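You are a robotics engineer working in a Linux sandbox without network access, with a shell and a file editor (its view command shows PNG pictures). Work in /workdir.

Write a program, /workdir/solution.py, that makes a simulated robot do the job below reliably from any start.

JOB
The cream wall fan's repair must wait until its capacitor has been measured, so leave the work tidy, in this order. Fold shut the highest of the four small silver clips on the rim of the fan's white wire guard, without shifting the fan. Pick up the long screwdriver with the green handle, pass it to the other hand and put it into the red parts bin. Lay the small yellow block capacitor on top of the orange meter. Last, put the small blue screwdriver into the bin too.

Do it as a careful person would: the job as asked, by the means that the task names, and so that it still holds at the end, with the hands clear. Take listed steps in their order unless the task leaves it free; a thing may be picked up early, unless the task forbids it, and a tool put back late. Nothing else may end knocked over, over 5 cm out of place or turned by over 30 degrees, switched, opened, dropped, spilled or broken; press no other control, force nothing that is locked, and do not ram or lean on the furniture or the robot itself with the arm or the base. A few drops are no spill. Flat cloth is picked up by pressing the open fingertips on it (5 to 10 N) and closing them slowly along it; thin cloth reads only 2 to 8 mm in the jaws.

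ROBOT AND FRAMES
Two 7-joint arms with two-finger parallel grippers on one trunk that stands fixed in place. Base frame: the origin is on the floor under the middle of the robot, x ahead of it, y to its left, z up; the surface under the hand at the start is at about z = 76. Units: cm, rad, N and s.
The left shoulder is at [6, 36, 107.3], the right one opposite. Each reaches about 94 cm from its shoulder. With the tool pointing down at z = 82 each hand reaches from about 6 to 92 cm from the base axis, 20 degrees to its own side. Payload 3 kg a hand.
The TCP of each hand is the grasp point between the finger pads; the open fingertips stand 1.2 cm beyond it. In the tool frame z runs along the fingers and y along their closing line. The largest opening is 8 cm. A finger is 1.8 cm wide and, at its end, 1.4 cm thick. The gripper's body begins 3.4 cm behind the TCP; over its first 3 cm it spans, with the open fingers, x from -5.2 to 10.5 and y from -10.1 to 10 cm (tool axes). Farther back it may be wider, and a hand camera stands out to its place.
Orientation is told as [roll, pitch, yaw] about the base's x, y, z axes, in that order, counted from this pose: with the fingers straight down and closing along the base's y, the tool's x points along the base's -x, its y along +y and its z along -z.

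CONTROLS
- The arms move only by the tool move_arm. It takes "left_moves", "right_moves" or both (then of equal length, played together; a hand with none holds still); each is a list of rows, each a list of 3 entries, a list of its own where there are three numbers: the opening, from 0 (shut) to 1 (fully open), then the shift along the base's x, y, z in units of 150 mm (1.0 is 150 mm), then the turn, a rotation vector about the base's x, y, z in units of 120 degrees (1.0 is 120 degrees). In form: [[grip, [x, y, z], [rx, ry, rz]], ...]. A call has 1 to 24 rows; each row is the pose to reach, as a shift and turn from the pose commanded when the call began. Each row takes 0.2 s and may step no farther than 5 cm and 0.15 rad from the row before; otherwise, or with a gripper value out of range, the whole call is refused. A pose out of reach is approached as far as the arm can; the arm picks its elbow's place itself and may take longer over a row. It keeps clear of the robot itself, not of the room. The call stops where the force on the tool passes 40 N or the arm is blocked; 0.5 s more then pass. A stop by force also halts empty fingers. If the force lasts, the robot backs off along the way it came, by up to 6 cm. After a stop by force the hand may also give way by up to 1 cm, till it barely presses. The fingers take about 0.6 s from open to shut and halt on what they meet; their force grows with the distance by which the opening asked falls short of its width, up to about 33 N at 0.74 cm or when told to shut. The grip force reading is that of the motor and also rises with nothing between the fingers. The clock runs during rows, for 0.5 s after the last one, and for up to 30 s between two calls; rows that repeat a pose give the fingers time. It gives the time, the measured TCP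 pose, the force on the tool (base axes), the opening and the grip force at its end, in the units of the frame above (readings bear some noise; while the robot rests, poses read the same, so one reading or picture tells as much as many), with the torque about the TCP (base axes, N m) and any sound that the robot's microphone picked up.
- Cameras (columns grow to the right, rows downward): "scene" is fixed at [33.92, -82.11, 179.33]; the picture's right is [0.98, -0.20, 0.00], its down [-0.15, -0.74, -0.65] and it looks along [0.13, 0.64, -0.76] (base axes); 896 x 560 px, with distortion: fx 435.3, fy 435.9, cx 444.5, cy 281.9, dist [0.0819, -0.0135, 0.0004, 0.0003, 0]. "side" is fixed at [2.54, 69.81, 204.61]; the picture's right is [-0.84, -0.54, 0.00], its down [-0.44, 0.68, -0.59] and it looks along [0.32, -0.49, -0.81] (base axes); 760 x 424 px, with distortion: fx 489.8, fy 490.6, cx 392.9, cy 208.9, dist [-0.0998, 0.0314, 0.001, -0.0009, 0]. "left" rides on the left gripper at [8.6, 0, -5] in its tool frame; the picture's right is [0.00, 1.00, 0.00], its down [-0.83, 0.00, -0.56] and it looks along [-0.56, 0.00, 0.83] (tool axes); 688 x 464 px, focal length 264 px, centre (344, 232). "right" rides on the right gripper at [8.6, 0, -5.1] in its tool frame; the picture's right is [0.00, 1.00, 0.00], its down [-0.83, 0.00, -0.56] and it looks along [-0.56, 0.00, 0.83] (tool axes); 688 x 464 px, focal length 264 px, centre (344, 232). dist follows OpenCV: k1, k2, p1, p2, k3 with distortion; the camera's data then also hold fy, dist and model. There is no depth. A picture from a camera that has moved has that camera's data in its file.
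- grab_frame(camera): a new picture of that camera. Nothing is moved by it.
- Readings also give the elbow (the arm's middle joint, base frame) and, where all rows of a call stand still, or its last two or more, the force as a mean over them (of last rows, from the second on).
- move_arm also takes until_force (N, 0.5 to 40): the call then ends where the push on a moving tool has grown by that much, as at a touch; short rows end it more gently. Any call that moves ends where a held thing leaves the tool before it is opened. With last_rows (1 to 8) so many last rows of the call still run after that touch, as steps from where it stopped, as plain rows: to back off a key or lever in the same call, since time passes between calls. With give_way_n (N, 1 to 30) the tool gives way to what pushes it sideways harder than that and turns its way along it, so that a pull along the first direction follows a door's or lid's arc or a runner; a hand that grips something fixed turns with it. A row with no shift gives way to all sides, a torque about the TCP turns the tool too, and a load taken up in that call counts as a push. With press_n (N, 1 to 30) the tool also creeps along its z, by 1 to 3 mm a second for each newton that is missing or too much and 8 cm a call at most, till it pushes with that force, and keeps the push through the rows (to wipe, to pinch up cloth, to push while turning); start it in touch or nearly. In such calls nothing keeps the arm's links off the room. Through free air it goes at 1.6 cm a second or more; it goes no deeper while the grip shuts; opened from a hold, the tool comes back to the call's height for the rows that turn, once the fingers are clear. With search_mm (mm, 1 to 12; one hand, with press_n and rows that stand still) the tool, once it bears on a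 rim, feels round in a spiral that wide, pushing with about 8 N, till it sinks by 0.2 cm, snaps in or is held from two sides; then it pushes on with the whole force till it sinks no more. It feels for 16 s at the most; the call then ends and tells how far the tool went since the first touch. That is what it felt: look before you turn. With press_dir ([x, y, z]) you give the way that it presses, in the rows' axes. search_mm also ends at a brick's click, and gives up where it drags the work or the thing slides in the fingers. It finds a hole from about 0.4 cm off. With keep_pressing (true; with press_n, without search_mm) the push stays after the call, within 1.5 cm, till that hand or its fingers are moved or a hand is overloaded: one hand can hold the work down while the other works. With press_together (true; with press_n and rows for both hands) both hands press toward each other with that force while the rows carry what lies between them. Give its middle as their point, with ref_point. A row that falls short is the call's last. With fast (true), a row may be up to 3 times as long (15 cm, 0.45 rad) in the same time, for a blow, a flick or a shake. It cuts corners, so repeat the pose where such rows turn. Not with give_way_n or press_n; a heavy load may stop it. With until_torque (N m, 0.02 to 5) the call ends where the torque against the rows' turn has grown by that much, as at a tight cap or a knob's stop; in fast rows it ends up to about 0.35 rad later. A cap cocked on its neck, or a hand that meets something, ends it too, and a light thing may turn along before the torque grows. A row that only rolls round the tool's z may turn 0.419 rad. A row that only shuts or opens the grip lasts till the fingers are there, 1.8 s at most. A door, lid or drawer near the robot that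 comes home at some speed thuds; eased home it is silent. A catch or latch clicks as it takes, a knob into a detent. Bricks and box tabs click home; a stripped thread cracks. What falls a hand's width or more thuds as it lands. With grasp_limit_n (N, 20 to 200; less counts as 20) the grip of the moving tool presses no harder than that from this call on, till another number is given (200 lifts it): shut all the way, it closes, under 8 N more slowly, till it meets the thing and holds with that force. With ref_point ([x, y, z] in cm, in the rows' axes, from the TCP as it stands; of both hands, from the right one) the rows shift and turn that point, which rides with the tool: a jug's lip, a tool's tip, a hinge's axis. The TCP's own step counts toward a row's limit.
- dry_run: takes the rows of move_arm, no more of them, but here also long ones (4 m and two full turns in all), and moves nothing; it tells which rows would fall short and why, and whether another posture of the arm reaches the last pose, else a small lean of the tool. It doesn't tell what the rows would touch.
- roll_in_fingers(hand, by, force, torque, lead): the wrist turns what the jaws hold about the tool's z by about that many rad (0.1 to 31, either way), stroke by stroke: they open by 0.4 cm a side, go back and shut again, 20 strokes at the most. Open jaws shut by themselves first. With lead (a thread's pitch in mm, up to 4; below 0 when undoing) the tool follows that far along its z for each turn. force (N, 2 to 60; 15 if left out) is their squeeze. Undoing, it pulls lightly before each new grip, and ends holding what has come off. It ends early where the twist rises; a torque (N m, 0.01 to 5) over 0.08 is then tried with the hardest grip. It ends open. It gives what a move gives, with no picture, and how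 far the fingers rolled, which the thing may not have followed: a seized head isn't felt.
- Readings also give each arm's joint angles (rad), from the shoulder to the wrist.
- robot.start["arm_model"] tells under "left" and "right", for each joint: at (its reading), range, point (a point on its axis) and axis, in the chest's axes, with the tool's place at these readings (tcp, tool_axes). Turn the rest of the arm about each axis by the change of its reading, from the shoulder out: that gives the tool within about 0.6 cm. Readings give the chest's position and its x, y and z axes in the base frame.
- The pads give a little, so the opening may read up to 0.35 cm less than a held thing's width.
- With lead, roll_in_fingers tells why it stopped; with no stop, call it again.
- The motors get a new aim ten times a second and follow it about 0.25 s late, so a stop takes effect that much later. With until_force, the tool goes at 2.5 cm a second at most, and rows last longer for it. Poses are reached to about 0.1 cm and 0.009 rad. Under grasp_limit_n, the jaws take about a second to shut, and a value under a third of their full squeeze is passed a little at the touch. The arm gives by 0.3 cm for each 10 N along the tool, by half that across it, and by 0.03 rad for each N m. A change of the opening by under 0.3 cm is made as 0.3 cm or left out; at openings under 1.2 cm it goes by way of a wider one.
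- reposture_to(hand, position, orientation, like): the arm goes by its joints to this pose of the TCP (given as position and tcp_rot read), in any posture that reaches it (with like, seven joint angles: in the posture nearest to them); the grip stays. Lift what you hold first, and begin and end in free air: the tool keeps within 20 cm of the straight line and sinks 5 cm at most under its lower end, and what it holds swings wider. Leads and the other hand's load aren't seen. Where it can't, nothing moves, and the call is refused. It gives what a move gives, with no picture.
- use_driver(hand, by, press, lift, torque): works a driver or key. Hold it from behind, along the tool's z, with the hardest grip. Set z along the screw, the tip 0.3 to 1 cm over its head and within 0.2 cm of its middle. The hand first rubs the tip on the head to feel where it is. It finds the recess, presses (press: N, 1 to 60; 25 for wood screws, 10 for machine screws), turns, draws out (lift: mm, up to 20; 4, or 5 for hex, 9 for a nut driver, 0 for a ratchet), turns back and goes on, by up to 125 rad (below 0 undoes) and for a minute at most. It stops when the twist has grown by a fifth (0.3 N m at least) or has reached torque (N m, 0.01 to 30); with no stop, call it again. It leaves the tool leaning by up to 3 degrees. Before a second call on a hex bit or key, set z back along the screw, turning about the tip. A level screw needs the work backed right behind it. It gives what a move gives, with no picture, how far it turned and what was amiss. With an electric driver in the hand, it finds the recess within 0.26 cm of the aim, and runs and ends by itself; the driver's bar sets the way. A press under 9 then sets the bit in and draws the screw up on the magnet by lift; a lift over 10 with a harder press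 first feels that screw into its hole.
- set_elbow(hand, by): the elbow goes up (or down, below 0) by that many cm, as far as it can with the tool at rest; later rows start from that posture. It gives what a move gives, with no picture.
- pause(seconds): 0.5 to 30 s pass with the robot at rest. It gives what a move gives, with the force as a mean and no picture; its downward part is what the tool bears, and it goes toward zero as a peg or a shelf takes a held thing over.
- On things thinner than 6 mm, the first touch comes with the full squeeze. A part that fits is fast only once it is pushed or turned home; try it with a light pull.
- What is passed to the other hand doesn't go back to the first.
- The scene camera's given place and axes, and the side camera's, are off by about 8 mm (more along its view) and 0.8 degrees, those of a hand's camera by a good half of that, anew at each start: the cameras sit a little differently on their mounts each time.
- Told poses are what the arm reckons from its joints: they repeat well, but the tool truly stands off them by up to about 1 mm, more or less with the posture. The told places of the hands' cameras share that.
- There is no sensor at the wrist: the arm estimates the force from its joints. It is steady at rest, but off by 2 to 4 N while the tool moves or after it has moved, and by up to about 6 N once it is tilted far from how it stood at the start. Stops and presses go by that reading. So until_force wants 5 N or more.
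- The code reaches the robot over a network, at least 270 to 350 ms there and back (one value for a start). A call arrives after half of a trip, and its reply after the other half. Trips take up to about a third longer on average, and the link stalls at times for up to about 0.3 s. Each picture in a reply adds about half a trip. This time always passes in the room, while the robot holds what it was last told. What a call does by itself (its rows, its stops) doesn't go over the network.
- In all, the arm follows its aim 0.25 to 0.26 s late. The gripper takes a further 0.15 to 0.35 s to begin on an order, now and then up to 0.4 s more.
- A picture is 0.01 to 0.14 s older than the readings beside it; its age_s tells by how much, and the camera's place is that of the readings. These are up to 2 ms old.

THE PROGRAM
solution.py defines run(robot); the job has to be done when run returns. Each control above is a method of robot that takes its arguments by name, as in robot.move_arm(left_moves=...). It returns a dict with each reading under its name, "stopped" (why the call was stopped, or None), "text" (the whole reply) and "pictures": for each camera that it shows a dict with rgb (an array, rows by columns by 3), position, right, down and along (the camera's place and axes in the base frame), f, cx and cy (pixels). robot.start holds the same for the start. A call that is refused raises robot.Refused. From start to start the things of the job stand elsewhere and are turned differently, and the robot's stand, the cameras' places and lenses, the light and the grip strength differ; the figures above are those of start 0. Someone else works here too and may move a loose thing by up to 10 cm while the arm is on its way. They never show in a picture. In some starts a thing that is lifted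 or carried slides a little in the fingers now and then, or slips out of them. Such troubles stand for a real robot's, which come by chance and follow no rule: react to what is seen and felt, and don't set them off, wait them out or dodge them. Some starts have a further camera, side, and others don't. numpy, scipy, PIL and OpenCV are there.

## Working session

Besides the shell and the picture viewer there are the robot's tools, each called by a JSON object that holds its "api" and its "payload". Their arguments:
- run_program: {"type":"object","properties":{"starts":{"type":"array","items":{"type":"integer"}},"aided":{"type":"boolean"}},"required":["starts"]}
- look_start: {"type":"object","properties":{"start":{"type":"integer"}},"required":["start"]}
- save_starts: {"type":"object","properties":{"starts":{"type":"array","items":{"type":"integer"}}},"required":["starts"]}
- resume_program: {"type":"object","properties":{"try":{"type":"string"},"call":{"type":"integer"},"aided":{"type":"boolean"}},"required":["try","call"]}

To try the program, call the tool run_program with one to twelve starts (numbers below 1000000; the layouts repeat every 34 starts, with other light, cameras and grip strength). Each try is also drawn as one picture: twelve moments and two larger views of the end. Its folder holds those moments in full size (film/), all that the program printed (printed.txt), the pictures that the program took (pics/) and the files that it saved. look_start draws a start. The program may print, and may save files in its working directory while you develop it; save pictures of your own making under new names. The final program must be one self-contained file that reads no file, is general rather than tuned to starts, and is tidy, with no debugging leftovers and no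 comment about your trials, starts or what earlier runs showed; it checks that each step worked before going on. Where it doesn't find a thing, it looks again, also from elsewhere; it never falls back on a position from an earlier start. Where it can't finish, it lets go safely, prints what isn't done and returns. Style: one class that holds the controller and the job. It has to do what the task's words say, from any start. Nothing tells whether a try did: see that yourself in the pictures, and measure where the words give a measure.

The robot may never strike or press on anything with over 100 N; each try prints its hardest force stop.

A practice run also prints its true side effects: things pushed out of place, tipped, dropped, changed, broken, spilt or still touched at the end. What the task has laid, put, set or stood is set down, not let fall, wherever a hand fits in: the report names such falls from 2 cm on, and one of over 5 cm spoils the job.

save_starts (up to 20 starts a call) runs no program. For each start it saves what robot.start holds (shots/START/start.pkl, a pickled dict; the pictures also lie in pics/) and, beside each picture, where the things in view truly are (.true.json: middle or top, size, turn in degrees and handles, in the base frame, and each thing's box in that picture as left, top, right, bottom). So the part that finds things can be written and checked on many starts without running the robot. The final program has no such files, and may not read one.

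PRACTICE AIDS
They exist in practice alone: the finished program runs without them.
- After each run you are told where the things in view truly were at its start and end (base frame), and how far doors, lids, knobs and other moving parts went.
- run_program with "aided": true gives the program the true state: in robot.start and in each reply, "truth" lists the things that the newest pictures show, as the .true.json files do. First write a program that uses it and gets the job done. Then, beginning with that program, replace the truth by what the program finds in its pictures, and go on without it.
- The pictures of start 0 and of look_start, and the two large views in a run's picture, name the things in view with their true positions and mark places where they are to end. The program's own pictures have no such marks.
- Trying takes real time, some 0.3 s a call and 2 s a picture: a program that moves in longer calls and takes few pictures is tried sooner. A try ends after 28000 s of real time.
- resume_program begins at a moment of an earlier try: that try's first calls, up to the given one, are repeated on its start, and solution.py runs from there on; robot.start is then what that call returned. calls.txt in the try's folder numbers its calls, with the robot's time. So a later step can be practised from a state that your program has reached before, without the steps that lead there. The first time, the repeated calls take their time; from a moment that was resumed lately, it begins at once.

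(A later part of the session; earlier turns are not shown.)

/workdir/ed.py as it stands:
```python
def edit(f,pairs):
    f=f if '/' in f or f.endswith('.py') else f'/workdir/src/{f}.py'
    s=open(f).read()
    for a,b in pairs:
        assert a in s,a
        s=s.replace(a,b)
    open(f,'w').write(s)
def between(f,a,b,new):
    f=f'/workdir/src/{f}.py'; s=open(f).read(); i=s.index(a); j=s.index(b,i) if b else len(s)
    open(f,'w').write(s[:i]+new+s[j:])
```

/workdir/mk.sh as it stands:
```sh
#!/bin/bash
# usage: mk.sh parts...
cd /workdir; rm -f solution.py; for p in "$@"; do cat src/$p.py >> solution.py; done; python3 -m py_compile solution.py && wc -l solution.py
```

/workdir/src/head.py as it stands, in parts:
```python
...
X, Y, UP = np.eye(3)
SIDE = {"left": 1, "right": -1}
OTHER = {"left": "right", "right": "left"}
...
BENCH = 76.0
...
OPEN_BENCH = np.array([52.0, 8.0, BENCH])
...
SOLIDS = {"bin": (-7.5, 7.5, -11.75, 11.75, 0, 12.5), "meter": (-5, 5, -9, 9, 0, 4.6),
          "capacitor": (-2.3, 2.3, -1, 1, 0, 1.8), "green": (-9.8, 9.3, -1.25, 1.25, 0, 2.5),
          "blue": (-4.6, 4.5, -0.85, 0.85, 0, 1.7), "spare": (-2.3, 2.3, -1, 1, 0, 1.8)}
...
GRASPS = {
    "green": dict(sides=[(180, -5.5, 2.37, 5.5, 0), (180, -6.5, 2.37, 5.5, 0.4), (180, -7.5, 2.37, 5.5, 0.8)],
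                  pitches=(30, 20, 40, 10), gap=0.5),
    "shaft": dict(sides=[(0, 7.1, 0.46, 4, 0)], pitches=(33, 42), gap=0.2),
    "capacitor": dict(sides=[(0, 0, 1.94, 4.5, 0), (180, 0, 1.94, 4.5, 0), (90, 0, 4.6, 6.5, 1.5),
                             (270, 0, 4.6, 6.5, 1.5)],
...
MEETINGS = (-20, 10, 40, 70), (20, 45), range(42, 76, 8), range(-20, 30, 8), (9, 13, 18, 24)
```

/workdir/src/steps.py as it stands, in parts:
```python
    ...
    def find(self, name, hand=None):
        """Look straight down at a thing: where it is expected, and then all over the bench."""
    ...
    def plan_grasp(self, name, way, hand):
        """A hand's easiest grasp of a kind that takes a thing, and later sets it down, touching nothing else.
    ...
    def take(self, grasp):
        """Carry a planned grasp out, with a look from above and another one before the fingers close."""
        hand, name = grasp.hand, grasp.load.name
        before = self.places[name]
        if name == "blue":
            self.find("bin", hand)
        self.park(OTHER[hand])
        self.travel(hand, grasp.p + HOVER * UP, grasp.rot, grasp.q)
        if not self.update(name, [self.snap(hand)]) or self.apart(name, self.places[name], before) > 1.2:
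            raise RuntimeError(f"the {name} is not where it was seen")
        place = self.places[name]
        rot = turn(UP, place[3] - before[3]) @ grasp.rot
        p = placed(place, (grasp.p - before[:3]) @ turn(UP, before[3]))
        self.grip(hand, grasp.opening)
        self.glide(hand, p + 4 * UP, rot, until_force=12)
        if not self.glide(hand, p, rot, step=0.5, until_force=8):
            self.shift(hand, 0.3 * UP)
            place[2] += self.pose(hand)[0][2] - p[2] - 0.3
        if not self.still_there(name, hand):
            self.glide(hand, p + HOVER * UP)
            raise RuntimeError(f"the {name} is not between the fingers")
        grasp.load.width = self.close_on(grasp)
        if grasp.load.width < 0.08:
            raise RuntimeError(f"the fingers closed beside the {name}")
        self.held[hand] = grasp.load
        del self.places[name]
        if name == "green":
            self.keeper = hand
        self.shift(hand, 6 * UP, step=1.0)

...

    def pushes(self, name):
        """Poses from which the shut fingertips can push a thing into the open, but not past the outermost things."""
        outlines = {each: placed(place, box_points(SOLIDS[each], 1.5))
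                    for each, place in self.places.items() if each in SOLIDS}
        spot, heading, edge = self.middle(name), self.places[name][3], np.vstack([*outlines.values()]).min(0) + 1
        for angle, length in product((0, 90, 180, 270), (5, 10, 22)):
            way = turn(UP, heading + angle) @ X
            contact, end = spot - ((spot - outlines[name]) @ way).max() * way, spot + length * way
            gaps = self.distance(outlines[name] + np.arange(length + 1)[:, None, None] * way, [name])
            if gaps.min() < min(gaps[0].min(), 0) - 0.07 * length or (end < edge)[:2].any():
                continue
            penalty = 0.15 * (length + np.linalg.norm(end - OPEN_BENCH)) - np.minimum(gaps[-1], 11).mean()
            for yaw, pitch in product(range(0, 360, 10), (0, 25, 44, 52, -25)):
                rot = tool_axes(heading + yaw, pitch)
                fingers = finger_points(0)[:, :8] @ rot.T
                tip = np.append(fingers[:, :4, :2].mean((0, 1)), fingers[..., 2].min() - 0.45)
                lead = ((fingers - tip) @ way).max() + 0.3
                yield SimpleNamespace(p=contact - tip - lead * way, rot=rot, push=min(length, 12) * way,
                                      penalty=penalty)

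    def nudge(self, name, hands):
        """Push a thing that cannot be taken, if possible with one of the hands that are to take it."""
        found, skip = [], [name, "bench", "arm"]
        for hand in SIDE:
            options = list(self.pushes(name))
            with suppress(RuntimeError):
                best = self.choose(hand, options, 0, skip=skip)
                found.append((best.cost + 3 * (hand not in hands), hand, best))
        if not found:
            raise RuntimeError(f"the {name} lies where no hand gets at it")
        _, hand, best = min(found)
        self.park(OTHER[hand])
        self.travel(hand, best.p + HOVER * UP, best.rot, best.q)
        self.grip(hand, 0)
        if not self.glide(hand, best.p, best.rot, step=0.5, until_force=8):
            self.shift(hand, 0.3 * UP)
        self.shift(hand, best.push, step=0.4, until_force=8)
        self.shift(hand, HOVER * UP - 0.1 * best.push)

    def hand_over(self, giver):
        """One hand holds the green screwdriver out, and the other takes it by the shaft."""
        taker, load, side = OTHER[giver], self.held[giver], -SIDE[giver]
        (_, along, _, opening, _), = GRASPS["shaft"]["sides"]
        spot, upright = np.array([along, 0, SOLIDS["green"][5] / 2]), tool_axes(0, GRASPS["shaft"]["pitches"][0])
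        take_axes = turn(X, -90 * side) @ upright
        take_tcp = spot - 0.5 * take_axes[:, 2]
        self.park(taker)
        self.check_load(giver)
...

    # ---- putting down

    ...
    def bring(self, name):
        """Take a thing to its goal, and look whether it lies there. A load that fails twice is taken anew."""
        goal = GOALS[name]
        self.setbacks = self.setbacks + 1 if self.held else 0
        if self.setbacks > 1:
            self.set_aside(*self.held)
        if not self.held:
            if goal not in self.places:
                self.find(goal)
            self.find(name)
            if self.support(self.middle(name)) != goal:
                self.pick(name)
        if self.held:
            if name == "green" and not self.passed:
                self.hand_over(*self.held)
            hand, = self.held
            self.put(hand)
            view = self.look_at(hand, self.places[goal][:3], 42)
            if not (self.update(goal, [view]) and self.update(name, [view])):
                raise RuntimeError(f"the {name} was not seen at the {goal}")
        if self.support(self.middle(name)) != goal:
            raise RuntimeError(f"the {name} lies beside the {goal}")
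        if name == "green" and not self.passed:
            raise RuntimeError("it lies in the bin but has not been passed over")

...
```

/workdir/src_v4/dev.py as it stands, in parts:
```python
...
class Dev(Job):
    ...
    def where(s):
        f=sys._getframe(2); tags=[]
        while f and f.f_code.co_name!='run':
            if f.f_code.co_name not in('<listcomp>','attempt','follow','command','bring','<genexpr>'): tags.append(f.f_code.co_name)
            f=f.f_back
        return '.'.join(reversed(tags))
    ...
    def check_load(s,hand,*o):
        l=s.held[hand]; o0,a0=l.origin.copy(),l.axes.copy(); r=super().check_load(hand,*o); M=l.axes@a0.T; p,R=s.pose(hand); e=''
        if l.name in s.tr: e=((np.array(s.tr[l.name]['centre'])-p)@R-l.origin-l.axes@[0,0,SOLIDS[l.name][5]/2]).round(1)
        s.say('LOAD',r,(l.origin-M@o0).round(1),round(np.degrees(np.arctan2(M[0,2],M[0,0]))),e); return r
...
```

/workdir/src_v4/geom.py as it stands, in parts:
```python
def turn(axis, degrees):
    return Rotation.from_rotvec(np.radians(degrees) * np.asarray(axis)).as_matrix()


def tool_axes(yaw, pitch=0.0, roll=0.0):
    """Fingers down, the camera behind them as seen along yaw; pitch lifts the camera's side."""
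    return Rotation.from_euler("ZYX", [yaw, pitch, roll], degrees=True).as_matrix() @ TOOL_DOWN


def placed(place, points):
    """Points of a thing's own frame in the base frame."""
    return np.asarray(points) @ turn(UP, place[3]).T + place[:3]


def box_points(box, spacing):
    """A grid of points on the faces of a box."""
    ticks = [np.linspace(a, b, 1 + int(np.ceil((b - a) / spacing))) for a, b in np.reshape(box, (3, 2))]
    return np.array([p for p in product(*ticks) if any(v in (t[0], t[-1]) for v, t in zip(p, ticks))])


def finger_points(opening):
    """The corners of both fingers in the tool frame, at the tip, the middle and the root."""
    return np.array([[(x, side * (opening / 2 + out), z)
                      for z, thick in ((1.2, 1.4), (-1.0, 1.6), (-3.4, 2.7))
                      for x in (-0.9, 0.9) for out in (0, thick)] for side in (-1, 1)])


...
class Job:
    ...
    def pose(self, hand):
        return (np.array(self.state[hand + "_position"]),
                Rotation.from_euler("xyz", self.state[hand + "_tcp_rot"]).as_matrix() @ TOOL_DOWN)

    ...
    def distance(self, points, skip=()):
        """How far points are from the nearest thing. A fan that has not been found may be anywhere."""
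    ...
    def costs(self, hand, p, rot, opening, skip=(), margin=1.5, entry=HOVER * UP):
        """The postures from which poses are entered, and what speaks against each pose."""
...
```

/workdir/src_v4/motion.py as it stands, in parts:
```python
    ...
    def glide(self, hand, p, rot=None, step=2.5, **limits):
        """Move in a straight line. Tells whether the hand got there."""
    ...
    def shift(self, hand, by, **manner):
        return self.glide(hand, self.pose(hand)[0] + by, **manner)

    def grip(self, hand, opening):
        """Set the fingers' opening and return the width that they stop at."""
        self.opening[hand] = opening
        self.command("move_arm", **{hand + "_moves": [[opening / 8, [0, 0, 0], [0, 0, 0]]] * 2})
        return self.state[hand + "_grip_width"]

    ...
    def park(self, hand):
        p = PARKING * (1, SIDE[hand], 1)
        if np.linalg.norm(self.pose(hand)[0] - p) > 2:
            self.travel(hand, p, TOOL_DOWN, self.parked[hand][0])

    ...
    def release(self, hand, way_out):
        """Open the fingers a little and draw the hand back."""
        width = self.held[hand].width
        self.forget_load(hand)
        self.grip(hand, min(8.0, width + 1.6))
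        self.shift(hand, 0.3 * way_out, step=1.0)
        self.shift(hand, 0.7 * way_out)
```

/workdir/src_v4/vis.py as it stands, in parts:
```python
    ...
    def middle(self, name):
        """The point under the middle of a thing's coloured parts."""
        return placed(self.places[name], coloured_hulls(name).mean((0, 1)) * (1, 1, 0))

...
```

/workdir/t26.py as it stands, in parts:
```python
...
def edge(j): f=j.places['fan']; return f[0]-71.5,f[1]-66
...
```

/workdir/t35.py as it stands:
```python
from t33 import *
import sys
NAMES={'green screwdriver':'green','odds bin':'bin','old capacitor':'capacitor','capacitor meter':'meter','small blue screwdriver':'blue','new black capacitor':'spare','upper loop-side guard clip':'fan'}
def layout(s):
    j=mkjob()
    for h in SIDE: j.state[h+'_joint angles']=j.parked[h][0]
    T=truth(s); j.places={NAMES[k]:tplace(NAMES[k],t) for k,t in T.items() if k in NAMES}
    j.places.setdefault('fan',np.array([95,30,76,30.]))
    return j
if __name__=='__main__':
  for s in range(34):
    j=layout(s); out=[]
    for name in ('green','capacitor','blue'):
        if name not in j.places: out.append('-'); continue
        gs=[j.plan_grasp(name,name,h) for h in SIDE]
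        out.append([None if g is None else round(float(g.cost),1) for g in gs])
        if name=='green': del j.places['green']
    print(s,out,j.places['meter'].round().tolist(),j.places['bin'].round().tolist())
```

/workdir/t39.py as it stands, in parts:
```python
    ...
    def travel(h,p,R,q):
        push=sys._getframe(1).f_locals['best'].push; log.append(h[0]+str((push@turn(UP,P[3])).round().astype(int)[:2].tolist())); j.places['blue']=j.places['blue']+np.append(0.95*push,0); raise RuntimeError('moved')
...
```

View /workdir/start0/pics/000_scene.png

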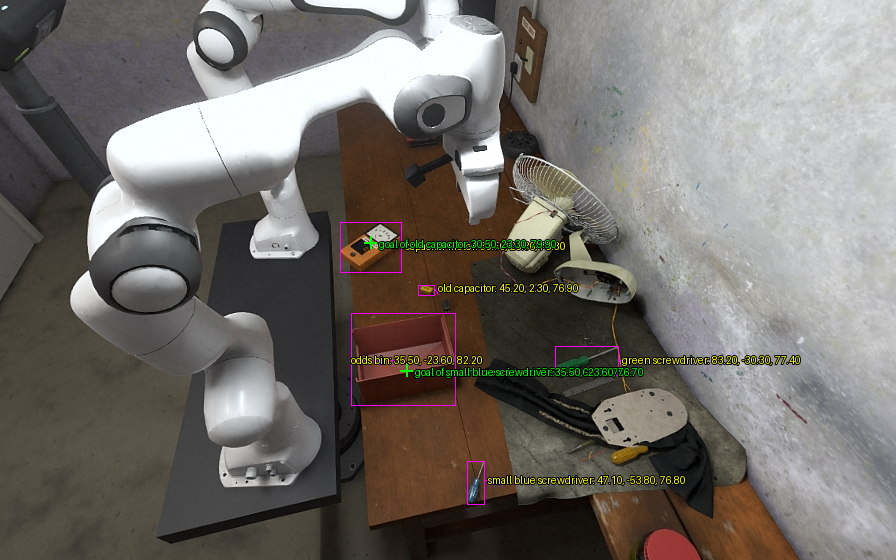

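```bash
cd /workdir && cp -r src src_v5 && cat vo.py | head -40 && cat > t40.py <<'EOF'
from t35 import *
def meet(j,giver,here):
    taker, load, side = OTHER[giver], j.held[giver], -SIDE[giver]
    (_, along, _, opening, _), = GRASPS["shaft"]["sides"]
    spot, upright = np.array([along, 0, SOLIDS["green"][5] / 2]), tool_axes(0, GRASPS["shaft"]["pitches"][0])
    take_axes = turn(X, -90 * side) @ upright
    take_tcp = spot - 0.5 * take_axes[:, 2]
    P=np.array(list(product(*MEETINGS)))
    heading, roll, x, y, height = P.T
    axes = Rotation.from_euler("ZX", side * np.column_stack([heading, roll]), degrees=True).as_matrix()
    origin = np.column_stack([x, side * y, BENCH + height])
    give_rot, take_rot = axes @ load.axes.T, axes @ take_axes
    give_p, take_p = origin - give_rot @ load.origin, origin + axes @ take_tcp
    give_q, give_cost = j.costs(giver, give_p, give_rot, 5.5, margin=5)
    take_q, take_cost = j.costs(taker, take_p, take_rot, opening, ["arm"], 5, -9 * take_rot[:, :, 2])
    beneath = np.hstack([np.linspace(here, origin, 8, axis=1), np.linspace(give_p, take_p, 3, axis=1)])
    beneath[..., 2] = BENCH + 1
    near=0.25 * np.maximum(0, 8 - j.distance(beneath, ["spare", "blue", "capacitor"]).min(1))
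    return dict(P=P,give_p=give_p,take_p=take_p,give_q=give_q,take_q=take_q,gc=give_cost,tc=take_cost,near=near,dist=np.linalg.norm(give_p - here, axis=1))
if __name__=='__main__':
  import pickle
  out={}
  for s in range(34):
    j=layout(s)
    if 'green' not in j.places: continue
    g=j.plan_grasp('green','green','right'); j.held={'right':g.load}; del j.places['green']
    r=meet(j,'right',g.p+6*UP); r['places']=dict(j.places); r['q0']=g.q; out[s]=r
  pickle.dump(out,open('meet.pkl','wb'))
EOF
./mk.sh head geom motion cam vis steps; time python3 t40.py
```

```text
# offline vision harness
from vl import *
from offl import build
import types,time,os,sys
from scipy.spatial.transform import Rotation as Rot
PARTS=['head','geom','motion','cam']+(['vis'] if os.path.exists('/workdir/src/vis.py') else [])+['steps']
ns=build(PARTS); globals().update({k:v for k,v in ns.items() if not k.startswith('__') and k!='run'})
RUNS=['010_start%d'%s for s in (0,2,4,6,7,15,19,29)]+['008_start1']
def mkjob(run=None):
    r=types.SimpleNamespace(start=pickle.load(open('/workdir/shots/0/start.pkl','rb')))
    j=ns['Job'](r); j.state=dict(j.state)
    if run and os.path.exists(f'/workdir/runs/{run}/cal.pkl'): j.mount,t=pickle.load(open(f'/workdir/runs/{run}/cal.pkl','rb')); j.tints={h:[t[h]]*50 for h in t}
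    elif run:
        d=vload(run,count(run)-1)
        if 'tint' in d: j.mount=d['mount']; j.tints={h:[t]*50 for h,t in d['tint'].items()}
        if 'tints' in d: j.mount,j.tints=d['mount'],d['tints']
    return j
def view(j,run,k):
    d=vload(run,k)
    for h in('left','right'):
        p,R=d['poses'][h]; j.state[h+'_position']=p; j.state[h+'_tcp_rot']=Rot.from_matrix(R@TOOL_DOWN).as_euler('xyz'); j.state[h+'_grip_width']=d['widths'][h]; j.state[h+'_joint angles']=d['joints'][h][0]
    j.held={h:types.SimpleNamespace(**l) for h,l in d['held'].items()}
    j.robot.grab_frame=lambda camera:{'pictures':{camera:d['pic']}}
    v=j.snap(d['hand']); v.d=d; return v
def tplace(k,t):
    if k=='fan': return np.array([t['pivot'][0]+12.53,t['pivot'][1]-6.55,76,30.27])
    return np.array([*t['centre'][:2],t['foot_top_z'][0],t['yaw']])
def over(v,canvas):
    im=v.d['bgr'].copy()
    for s,c in((1,(0,255,0)),(-1,(255,0,255))):
        cs,_=cv2.findContours(np.uint8(s*canvas>0.5),cv2.RETR_LIST,cv2.CHAIN_APPROX_NONE); cv2.drawContours(im,cs,-1,c,1)
    return im
1191 solution.py
real	2m19.492s
user	2m10.041s
sys	0m9.526s
```

```bash
cd /workdir && cat > t41.py <<'EOF'
import pickle,numpy as np
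D=pickle.load(open('meet.pkl','rb'))
np.set_printoptions(suppress=True,linewidth=200)
for s,r in D.items():
    fx,fy=r['places']['fan'][:2]
    base=r['gc']+r['tc']+0.1*r['P'][:,4]+r['near']
    row=f"{s:2d} fan {fx:.0f},{fy:.0f}"
    for c in (base+0.02*r['dist'], base+0.02*r['dist']+np.where(r['P'][:,2]<56,np.inf,0), base+0.05*r['dist']):
        b=c.argmin()
        row+=f" | {r['P'][b].tolist()} in {r['give_p'][b,0]-fx+71.5:.0f} g{r['gc'][b]:.1f} t{r['tc'][b]:.1f} n{r['near'][b]:.1f} d{r['dist'][b]:.0f}"
    print(row)
EOF
python3 t41.py
```

```text
 0 fan 92,16 | [70, 45, 66, -20, 9] in 45 g0.9 t0.3 n0.0 d14 | [70, 45, 66, -20, 9] in 45 g0.9 t0.3 n0.0 d14 | [70, 45, 66, -20, 9] in 45 g0.9 t0.3 n0.0 d14
 1 fan 97,31 | [70, 45, 66, -12, 9] in 40 g1.1 t0.2 n0.0 d17 | [70, 45, 66, -12, 9] in 40 g1.1 t0.2 n0.0 d17 | [70, 20, 74, -12, 13] in 48 g0.8 t0.3 n0.0 d12
 2 fan 97,31 | [-20, 20, 42, 4, 13] in 11 g0.0 t0.0 n0.0 d51 | [70, 45, 66, -20, 9] in 40 g0.9 t0.3 n0.0 d20 | [70, 20, 74, -12, 13] in 48 g0.8 t0.3 n0.0 d12
 3 fan 92,26 | [70, 45, 66, -20, 9] in 45 g0.9 t0.3 n0.0 d13 | [70, 45, 66, -20, 9] in 45 g0.9 t0.3 n0.0 d13 | [70, 45, 66, -20, 9] in 45 g0.9 t0.3 n0.0 d13
 4 fan 92,26 | [70, 45, 66, -20, 9] in 45 g0.9 t0.3 n0.0 d13 | [70, 45, 66, -20, 9] in 45 g0.9 t0.3 n0.0 d13 | [70, 45, 66, -20, 9] in 45 g0.9 t0.3 n0.0 d13
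 5 fan 102,26 | [70, 45, 66, -20, 9] in 35 g0.9 t0.3 n0.0 d23 | [70, 45, 66, -20, 9] in 35 g0.9 t0.3 n0.0 d23 | [70, 20, 74, -20, 13] in 43 g0.7 t0.4 n0.0 d17
 6 fan 102,26 | [70, 45, 66, -20, 9] in 35 g0.9 t0.3 n0.0 d23 | [70, 45, 66, -20, 9] in 35 g0.9 t0.3 n0.0 d23 | [70, 20, 74, -20, 13] in 43 g0.7 t0.4 n0.0 d17
 7 fan 87,26 | [70, 45, 66, -20, 9] in 50 g0.9 t0.3 n0.0 d9 | [70, 45, 66, -20, 9] in 50 g0.9 t0.3 n0.0 d9 | [70, 45, 66, -20, 9] in 50 g0.9 t0.3 n0.0 d9
 8 fan 102,36 | [70, 20, 74, -12, 13] in 43 g0.8 t0.3 n0.0 d17 | [70, 20, 74, -12, 13] in 43 g0.8 t0.3 n0.0 d17 | [70, 20, 74, -12, 13] in 43 g0.8 t0.3 n0.0 d17
 9 fan 97,21 | [70, 45, 66, -20, 9] in 40 g0.9 t0.3 n0.0 d17 | [70, 45, 66, -20, 9] in 40 g0.9 t0.3 n0.0 d17 | [70, 45, 66, -20, 9] in 40 g0.9 t0.3 n0.0 d17
10 fan 92,21 | [70, 45, 66, -20, 9] in 45 g0.9 t0.3 n0.0 d12 | [70, 45, 66, -20, 9] in 45 g0.9 t0.3 n0.0 d12 | [70, 45, 66, -20, 9] in 45 g0.9 t0.3 n0.0 d12
11 fan 92,26 | [70, 45, 66, -20, 9] in 45 g0.9 t0.3 n0.0 d13 | [70, 45, 66, -20, 9] in 45 g0.9 t0.3 n0.0 d13 | [70, 45, 66, -20, 9] in 45 g0.9 t0.3 n0.0 d13
12 fan 92,26 | [70, 45, 66, -20, 9] in 45 g0.9 t0.3 n0.0 d13 | [70, 45, 66, -20, 9] in 45 g0.9 t0.3 n0.0 d13 | [70, 45, 66, -20, 9] in 45 g0.9 t0.3 n0.0 d13
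13 fan 102,26 | [70, 45, 66, -20, 9] in 35 g0.9 t0.3 n0.0 d23 | [70, 45, 66, -20, 9] in 35 g0.9 t0.3 n0.0 d23 | [70, 20, 74, -20, 13] in 43 g0.7 t0.4 n0.0 d17
14 fan 97,31 | [10, 20, 42, 12, 13] in 11 g0.1 t0.0 n0.0 d54 | [70, 45, 66, -12, 9] in 40 g1.1 t0.2 n0.0 d17 | [70, 20, 74, -12, 13] in 48 g0.8 t0.3 n0.0 d12
15 fan 92,26 | [70, 45, 66, -20, 9] in 45 g0.9 t0.3 n0.0 d13 | [70, 45, 66, -20, 9] in 45 g0.9 t0.3 n0.0 d13 | [70, 45, 66, -20, 9] in 45 g0.9 t0.3 n0.0 d13
16 fan 92,31 | [70, 45, 66, -20, 9] in 45 g0.9 t0.3 n0.0 d16 | [70, 45, 66, -20, 9] in 45 g0.9 t0.3 n0.0 d16 | [70, 45, 66, -12, 9] in 45 g1.1 t0.2 n0.0 d12
17 fan 92,21 | [70, 45, 66, -20, 9] in 45 g0.9 t0.3 n0.0 d12 | [70, 45, 66, -20, 9] in 45 g0.9 t0.3 n0.0 d12 | [70, 45, 66, -20, 9] in 45 g0.9 t0.3 n0.0 d12
18 fan 92,16 | [70, 45, 66, -20, 9] in 45 g0.9 t0.3 n0.0 d14 | [70, 45, 66, -20, 9] in 45 g0.9 t0.3 n0.0 d14 | [70, 45, 66, -20, 9] in 45 g0.9 t0.3 n0.0 d14
19 fan 92,26 | [70, 45, 66, -20, 9] in 45 g0.9 t0.3 n0.0 d13 | [70, 45, 66, -20, 9] in 45 g0.9 t0.3 n0.0 d13 | [70, 45, 66, -20, 9] in 45 g0.9 t0.3 n0.0 d13
20 fan 92,26 | [70, 45, 66, -20, 9] in 45 g0.9 t0.3 n0.0 d13 | [70, 45, 66, -20, 9] in 45 g0.9 t0.3 n0.0 d13 | [70, 45, 66, -20, 9] in 45 g0.9 t0.3 n0.0 d13
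21 fan 97,21 | [70, 45, 66, -20, 9] in 40 g0.9 t0.3 n0.0 d17 | [70, 45, 66, -20, 9] in 40 g0.9 t0.3 n0.0 d17 | [70, 45, 66, -20, 9] in 40 g0.9 t0.3 n0.0 d17
22 fan 97,26 | [70, 45, 66, -20, 9] in 40 g0.9 t0.3 n0.0 d18 | [70, 45, 66, -20, 9] in 40 g0.9 t0.3 n0.0 d18 | [70, 45, 66, -20, 9] in 40 g0.9 t0.3 n0.0 d18
23 fan 97,26 | [70, 45, 66, -20, 9] in 40 g0.9 t0.3 n0.0 d18 | [70, 45, 66, -20, 9] in 40 g0.9 t0.3 n0.0 d18 | [70, 45, 66, -20, 9] in 40 g0.9 t0.3 n0.0 d18
24 fan 92,31 | [70, 45, 66, -20, 9] in 45 g0.9 t0.3 n0.0 d16 | [70, 45, 66, -20, 9] in 45 g0.9 t0.3 n0.0 d16 | [70, 45, 66, -12, 9] in 45 g1.1 t0.2 n0.0 d12
25 fan 97,26 | [70, 45, 66, -20, 9] in 40 g0.9 t0.3 n0.0 d18 | [70, 45, 66, -20, 9] in 40 g0.9 t0.3 n0.0 d18 | [70, 45, 66, -20, 9] in 40 g0.9 t0.3 n0.0 d18
26 fan 92,26 | [70, 45, 66, -20, 9] in 45 g0.9 t0.3 n0.0 d13 | [70, 45, 66, -20, 9] in 45 g0.9 t0.3 n0.0 d13 | [70, 45, 66, -20, 9] in 45 g0.9 t0.3 n0.0 d13
27 fan 92,26 | [70, 45, 66, -20, 9] in 45 g0.9 t0.3 n0.0 d13 | [70, 45, 66, -20, 9] in 45 g0.9 t0.3 n0.0 d13 | [70, 45, 66, -20, 9] in 45 g0.9 t0.3 n0.0 d13
28 fan 102,36 | [70, 20, 74, -12, 13] in 43 g0.8 t0.3 n0.0 d17 | [70, 20, 74, -12, 13] in 43 g0.8 t0.3 n0.0 d17 | [70, 20, 74, -12, 13] in 43 g0.8 t0.3 n0.0 d17
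29 fan 107,31 | [10, 20, 58, 12, 13] in 15 g0.2 t0.0 n0.1 d49 | [10, 20, 58, 12, 13] in 15 g0.2 t0.0 n0.1 d49 | [70, 20, 74, 4, 13] in 37 g1.3 t0.1 n0.0 d24
30 fan 92,21 | [70, 45, 66, -20, 9] in 45 g0.9 t0.3 n0.0 d12 | [70, 45, 66, -20, 9] in 45 g0.9 t0.3 n0.0 d12 | [70, 45, 66, -20, 9] in 45 g0.9 t0.3 n0.0 d12
31 fan 87,31 | [70, 45, 66, -20, 9] in 50 g0.9 t0.3 n0.0 d12 | [70, 45, 66, -20, 9] in 50 g0.9 t0.3 n0.0 d12 | [70, 45, 66, -12, 9] in 50 g1.1 t0.2 n0.0 d8
32 fan 87,21 | [70, 45, 66, -20, 9] in 50 g0.9 t0.3 n0.0 d8 | [70, 45, 66, -20, 9] in 50 g0.9 t0.3 n0.0 d8 | [70, 45, 66, -20, 9] in 50 g0.9 t0.3 n0.0 d8
33 fan 107,31 | [70, 20, 74, -12, 13] in 37 g0.6 t0.3 n0.0 d20 | [70, 20, 74, -12, 13] in 37 g0.6 t0.3 n0.0 d20 | [70, 20, 74, -12, 13] in 37 g0.6 t0.3 n0.0 d20
```

```bash
cd /workdir && cat t39.py; python3 - <<'EOF'
from ed import *
between('steps','    def pushes(self, name):','    def nudge(self','''    def outline(self, name):
        return placed(self.places[name], box_points(SOLIDS[name], 1.5))

    def near_corner(self):
        """The least x and y to which the things reach. The bench may end just beyond them."""
        return np.vstack([self.outline(name) for name in self.places if name in SOLIDS]).min(0)[:2]

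    def pushes(self, name):
        """Poses from which the shut fingertips can push a thing into the open, touching nothing else."""
        spot, heading, outline = self.middle(name), self.places[name][3], self.outline(name)
        body = np.vstack([self.hand_points, *finger_points(0)])
        for angle, length in product((0, 90, 180, 270), (5, 10, 22)):
            way = turn(UP, heading + angle) @ X
            contact, end = spot - ((spot - outline) @ way).max() * way, spot + length * way
            gaps = self.distance(outline + np.arange(length + 1)[:, None, None] * way, [name])
            if gaps.min() < min(gaps[0].min(), 0) - 0.07 * length or (end[:2] < self.near_corner() + 1).any():
                continue
            penalty = 0.15 * (length + np.linalg.norm(end - OPEN_BENCH)) - np.minimum(gaps[-1], 11).mean()
            path = np.linspace(0, min(length, 12), 6)[:, None, None] * way
            for yaw, pitch in product(range(0, 360, 10), (0, 25, 44, 52, -25)):
                rot = tool_axes(heading + yaw, pitch)
                fingers = finger_points(0)[:, :8] @ rot.T
                tip = np.append(fingers[:, :4, :2].mean((0, 1)), fingers[..., 2].min() - 0.45)
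                p = contact - tip - (((fingers - tip) @ way).max() + 0.3) * way
                if self.distance(body @ rot.T + p + path, [name]).min() > 0.2:
                    yield SimpleNamespace(p=p, rot=rot, push=path[-1, 0], penalty=penalty)

''')
between('steps','    def hand_over(self, giver):','    # ---- putting down','''    # ---- passing over

    def plan_meeting(self, giver, shaft):
        """The giving and the taking hand's poses for the pass: low over free bench, and away from its front edge."""
        load, side, here = self.held[giver], -SIDE[giver], self.pose(giver)[0]
        heading, roll, x, y, height = np.array(list(product(*MEETINGS))).T
        axes = Rotation.from_euler("ZX", side * np.column_stack([heading, roll]), degrees=True).as_matrix()
        origin = np.column_stack([x, side * y, BENCH + height])
        give_rot, take_rot = axes @ load.axes.T, axes @ shaft.axes.T
        give_p, take_p = origin - give_rot @ load.origin, origin - take_rot @ shaft.origin
        give_q, give_cost = self.costs(giver, give_p, give_rot, 5.5, margin=5)
        take_q, take_cost = self.costs(OTHER[giver], take_p, take_rot, 5, ["arm"], 5, -9 * take_rot[:, :, 2])
        beneath = np.hstack([np.linspace(here, origin, 8, axis=1), np.linspace(give_p, take_p, 3, axis=1)])
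        beneath[..., 2] = BENCH + 1
        cost = (give_cost + take_cost + 0.1 * height + 0.02 * np.linalg.norm(give_p - here, axis=1)
                + 0.25 * np.maximum(0, 8 - self.distance(beneath, ["spare", "blue", "capacitor"]).min(1))
                + 0.1 * np.maximum(0, self.near_corner()[0] + 22 - give_p[:, 0]))
        best = cost.argmin()
        if not np.isfinite(cost[best]):
            raise RuntimeError("there is no room for passing the screwdriver")
        return (give_p[best], give_rot[best], give_q[best]), (take_p[best], take_rot[best], take_q[best])

    def hand_over(self, giver):
        """One hand holds the green screwdriver out, and the other takes it by the shaft."""
        taker, load = OTHER[giver], self.held[giver]
        spot = np.array([GRASPS["shaft"]["sides"][0][1], 0, SOLIDS["green"][5] / 2])
        upright = tool_axes(0, GRASPS["shaft"]["pitches"][0])
        sideways = turn(X, 90 * SIDE[giver]) @ upright
        shaft = SimpleNamespace(axes=sideways.T, origin=0.5 * UP - spot @ sideways)
        self.park(taker)
        self.check_load(giver)
        giving, (p, rot, q) = self.plan_meeting(giver, shaft)
        way_out = -9 * rot[:, 2]
        self.travel(giver, *giving)
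        self.travel(taker, p + way_out, rot, q)
        self.grip(taker, 5)
        self.check_load(giver, taker)
        p, rot = self.pose(giver)
        axes = rot @ load.axes @ sideways
        arrived = self.glide(taker, p + rot @ load.origin - axes @ shaft.origin, axes, 1.0, until_force=8)
        if not arrived or not 0.08 < self.grip(taker, 0) < 1:
            self.grip(taker, 5)
            self.shift(taker, way_out)
            raise RuntimeError(f"the {taker} hand did not get hold of the shaft")
        self.held[taker] = SimpleNamespace(name="green", axes=upright.T, origin=0.5 * UP - spot @ upright,
                                           width=self.state[taker + "_grip_width"])
        self.keeper, self.passed = taker, True
        self.release(giver, -9 * rot[:, 2])
        del self.places["green"]

''')
edit('steps',[('''            if goal not in self.places:
                self.find(goal)
            self.find(name)''','''            self.find(goal)
            self.find(name)''')])
EOF
cat > t42.py <<'EOF'
from t35 import *
for s in (0,1,2,7,8,14,29,33):
    j=layout(s)
    g=j.plan_grasp('green','green','right'); j.held={'right':g.load}; del j.places['green']
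    j.state['right_position']=g.p+6*UP
    spot = np.array([GRASPS["shaft"]["sides"][0][1], 0, SOLIDS["green"][5] / 2])
    upright = tool_axes(0, GRASPS["shaft"]["pitches"][0])
    sideways = turn(X, 90 * SIDE['right']) @ upright
    shaft = SimpleNamespace(axes=sideways.T, origin=0.5 * UP - spot @ sideways)
    a,b=j.plan_meeting('right',shaft); print(s,a[0].round(1),b[0].round(1),a[2].round(1),b[2].round(1),j.near_corner().round())
import pickle
D=pickle.load(open('meet.pkl','rb')); r=D[0]; k=(r['gc']+r['tc']+0.1*r['P'][:,4]+r['near']+0.02*r['dist']).argmin(); print(r['give_p'][k],r['take_p'][k],r['take_q'][k])
EOF
./mk.sh head geom motion cam vis steps; time python3 t42.py
```

```text
from t26 import *
# nudge chains only, blue along the bin's walls
rng=np.random.default_rng(int(sys.argv[1])); c=collections.Counter()
for n in range(int(sys.argv[2])):
    s=int(rng.integers(34)); j=job(ns,s)
    if len(j.places)<6: continue
    del j.places['green'],j.places['blue']; b=j.places['bin']; g=rng.uniform(1,4.5); k=rng.choice([-1,1])
    loc=[k*(7.5+g),rng.uniform(-10,10),0] if rng.random()<.6 else [rng.uniform(-6,6),k*(11.75+g),0]
    xy=placed(b,loc); P=np.array([*xy,b[3]+(90 if abs(loc[0])>7.5 else 0)+rng.choice([0,180])+rng.normal()*5])
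    if xy[0]<edge(j)[0]+1 or j.distance(placed(P,box_points(SOLIDS['blue'],1.5))).min()<-0.2: continue
    j.places['blue']=P; log=[]; j.park=lambda h:None
    for h in SIDE: j.state=dict(j.state); j.state[h+'_joint angles']=j.parked[h][0]
    def take(g): log.append('take'); raise StopIteration
    def travel(h,p,R,q):
        push=sys._getframe(1).f_locals['best'].push; log.append(h[0]+str((push@turn(UP,P[3])).round().astype(int)[:2].tolist())); j.places['blue']=j.places['blue']+np.append(0.95*push,0); raise RuntimeError('moved')
    j.take=take; j.travel=travel
    for k in range(5):
        try: j.pick('blue')
        except StopIteration: break
        except RuntimeError as e:
            if str(e)!='moved': log.append('FAIL'); break
    c[log[-1] if log[-1] in('take','FAIL') else 'loop']+=1
    if log[-1]!='take' or len(log)>2: print(s,P[[0,1,3]].round().astype(int),np.round(loc,1)[:2],'gap %.1f'%g,*log,flush=True)
print(c)
1206 solution.py
0 [ 65.4 -25.9  86.4] [ 69.1 -13.3  86.2] [ 0.2  0.6 -0.3  1.6  0.8  1.7  1.8] [ 0.6  0.6  0.1  1.8  1.8  0.4 -0.1] [ 20. -58.]
1 [ 65.4 -17.9  86.4] [69.1 -5.3 86.2] [ 0.4  0.6 -0.4  1.6  0.9  1.7  1.9] [ 0.5  0.5  0.   1.9  1.8  0.5 -0.1] [ 30. -42.]
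2 [ 65.4 -25.9  86.4] [ 69.1 -13.3  86.2] [ 0.2  0.6 -0.3  1.6  0.8  1.7  1.8] [ 0.6  0.6  0.1  1.8  1.8  0.4 -0.1] [ 25. -43.]
7 [ 65.4 -25.9  86.4] [ 69.1 -13.3  86.2] [ 0.2  0.6 -0.3  1.6  0.8  1.7  1.8] [ 0.6  0.6  0.1  1.8  1.8  0.4 -0.1] [ 19. -48.]
8 [ 72.7 -17.6  90.9] [76.6 -5.1 90.3] [ 0.4  0.5 -0.3  1.5  0.8  1.3  1.8] [ 0.3  0.6  0.1  1.8  2.3  0.7 -0.8] [ 31. -36.]
14 [ 65.4 -17.9  86.4] [69.1 -5.3 86.2] [ 0.4  0.6 -0.4  1.6  0.9  1.7  1.9] [ 0.5  0.5  0.   1.9  1.8  0.5 -0.1] [ 30. -41.]
29 [60.5 14.5 90.9] [71.7 24.7 90.3] [ 0.2  0.5  0.6  1.8  0.1  0.4 -3.2] [-0.3  0.7  0.   1.7  1.2  1.5 -0.6] [ 40. -43.]
33 [ 72.3 -18.6  90.9] [76.6 -5.1 90.3] [ 0.2  0.4 -0.2  1.6  0.9  1.2  1.7] [ 0.3  0.6  0.1  1.8  2.3  0.7 -0.8] [ 36. -33.]
[ 65.35515428 -25.88431754  86.40659836] [ 69.07342777 -13.27317766  86.1803983 ] [ 0.58619764  0.59979798  0.0510696   1.7536457   1.7994101   0.3593984
 -0.05656799]
real	0m34.210s
user	0m31.675s
sys	0m2.683s
```

```bash
cd /workdir && (timeout 550 python3 t39.py 1 40 > o1.txt 2>&1 & timeout 550 python3 t39.py 2 40 > o2.txt 2>&1; wait); cat o1.txt o2.txt
```

```text
28 [ 49 -23 166] [-2.4 13.9] gap 2.2 r[5, 0] r[5, 0] take
18 [ 44 -12  86] [-9.1 -7.7] gap 1.6 r[-5, 0] FAIL
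11 [ 26   6 200] [10.3  5.1] gap 2.8 r[-5, 0] r[-12, 0] take
16 [ 26 -13   2] [ 4.  12.8] gap 1.0 FAIL
4 [ 25 -34 175] [ -3.9 -13.9] gap 2.1 r[5, 0] r[5, 0] FAIL
13 [ 38 -19 -67] [9.4 2.7] gap 1.9 l[5, 0] r[-5, 0] l[5, 0] r[-5, 0] l[5, 0]
21 [ 29 -13 371] [9.7 9.9] gap 2.2 r[12, 0] r[12, 0] take
4 [ 21 -14  85] [-8.8  5.3] gap 1.3 FAIL
12 [35 -6  3] [-9.2 -3.7] gap 1.7 r[5, 0] r[-5, 0] r[5, 0] r[-5, 0] r[5, 0]
4 [ 34  -5 173] [ 3.1 15.5] gap 3.7 l[5, 0] FAIL
26 [ 30  -4 187] [-9.  -4.1] gap 1.5 r[-5, 0] FAIL
7 [ 18 -19 280] [ 2.3 14.1] gap 2.4 l[5, 0] l[5, 0] FAIL
7 [ 17 -20 102] [ 1.6 14.9] gap 3.1 l[-5, 0] FAIL
12 [38 -6  5] [-8.6 -0.5] gap 1.1 FAIL
20 [ 50 -10 447] [-11.1   5.7] gap 3.6 r[12, 0] l[12, 0] take
17 [  38  -28 -156] [ 0.8 12.9] gap 1.1 r[5, 0] FAIL
Counter({'take': 23, 'FAIL': 10, 'loop': 2})
28 [ 58   4 172] [ -4.9 -13.8] gap 2.0 l[5, 0] l[5, 0] FAIL
16 [ 39  -8 -84] [-8.9  7.7] gap 1.4 FAIL
3 [35 -2 27] [ 4.  15.2] gap 3.5 r[-5, 0] l[5, 0] r[-5, 0] l[5, 0] r[-5, 0]
6 [ 34   3 450] [ 9.1 -9.6] gap 1.6 FAIL
17 [  28   -4 -157] [ -0.6 -13. ] gap 1.2 r[-5, 0] FAIL
32 [ 25 -27 165] [-10.    2.3] gap 2.5 FAIL
23 [ 50  -8 101] [-9.1  3.4] gap 1.6 FAIL
3 [ 30 -23 301] [-10.7  -1.1] gap 3.2 l[5, 0] l[5, 0] take
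18 [  33  -33 -182] [ 2.1 13.1] gap 1.4 r[5, 0] FAIL
32 [ 23 -26 345] [-9.4  3.9] gap 1.9 FAIL
24 [ 33 -29 -20] [  2.3 -14.8] gap 3.1 r[-5, 0] FAIL
3 [ 28  -8 206] [-5.8 13. ] gap 1.2 r[-5, 0] FAIL
6 [ 44 -21 348] [-2.6 13.4] gap 1.6 FAIL
Counter({'take': 22, 'FAIL': 11, 'loop': 1})
```

```bash
cd /workdir && python3 - <<'EOF'
import glob,re,numpy as np,collections
E=collections.defaultdict(list)
for f in sorted(glob.glob('runs/0[23]*_start*/log.txt')):
    last=None
    for l in open(f):
        m=re.match(r'\s+\[pic \d+ (\w+) (.*)\]',l)
        if m: last=m.groups()
        m=re.match(r'LOC bin .* err (\[.*?\])',l)
        if m and last: E[(last[0],last[1][-30:])].append(eval(m.group(1)))
for k,v in E.items():
    v=np.array(v); d=np.hypot(v[:,0],v[:,1]); print(k,len(v),'xy med %.2f p90 %.2f max %.2f'%(np.median(d),np.percentile(d,90),d.max()),'yaw p90 %.1f'%np.percentile(abs(v[:,3]),90))
EOF
```

```text
('left', 'survey.look_round.look_at') 61 xy med 0.21 p90 0.49 max 0.82 yaw p90 1.1
('left', 'look_at') 48 xy med 0.11 p90 0.17 max 0.57 yaw p90 0.6
('right', 'pick.find.look_at') 22 xy med 0.11 p90 0.16 max 0.20 yaw p90 0.6
('right', 'look_at') 45 xy med 0.12 p90 0.21 max 0.28 yaw p90 0.8
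('right', 'pick.take.find.look_at') 38 xy med 0.12 p90 0.18 max 0.21 yaw p90 0.7
('left', 'pick.take.find.look_at') 16 xy med 0.07 p90 0.09 max 0.17 yaw p90 0.6
('left', 'put.put.find.look_at') 4 xy med 0.10 p90 0.14 max 0.15 yaw p90 0.4
('right', 'pick.pick.take.find.look_at') 2 xy med 0.13 p90 0.15 max 0.16 yaw p90 0.0
```

```bash
cd /workdir && python3 - <<'EOF'
from ed import *
edit('steps',[('''        before = self.places[name]
        if name == "blue":
            self.find("bin", hand)
''','''        before = self.places[name]
''')])
EOF
./mk.sh head geom motion cam vis steps dev
```

```text
1281 solution.py
```

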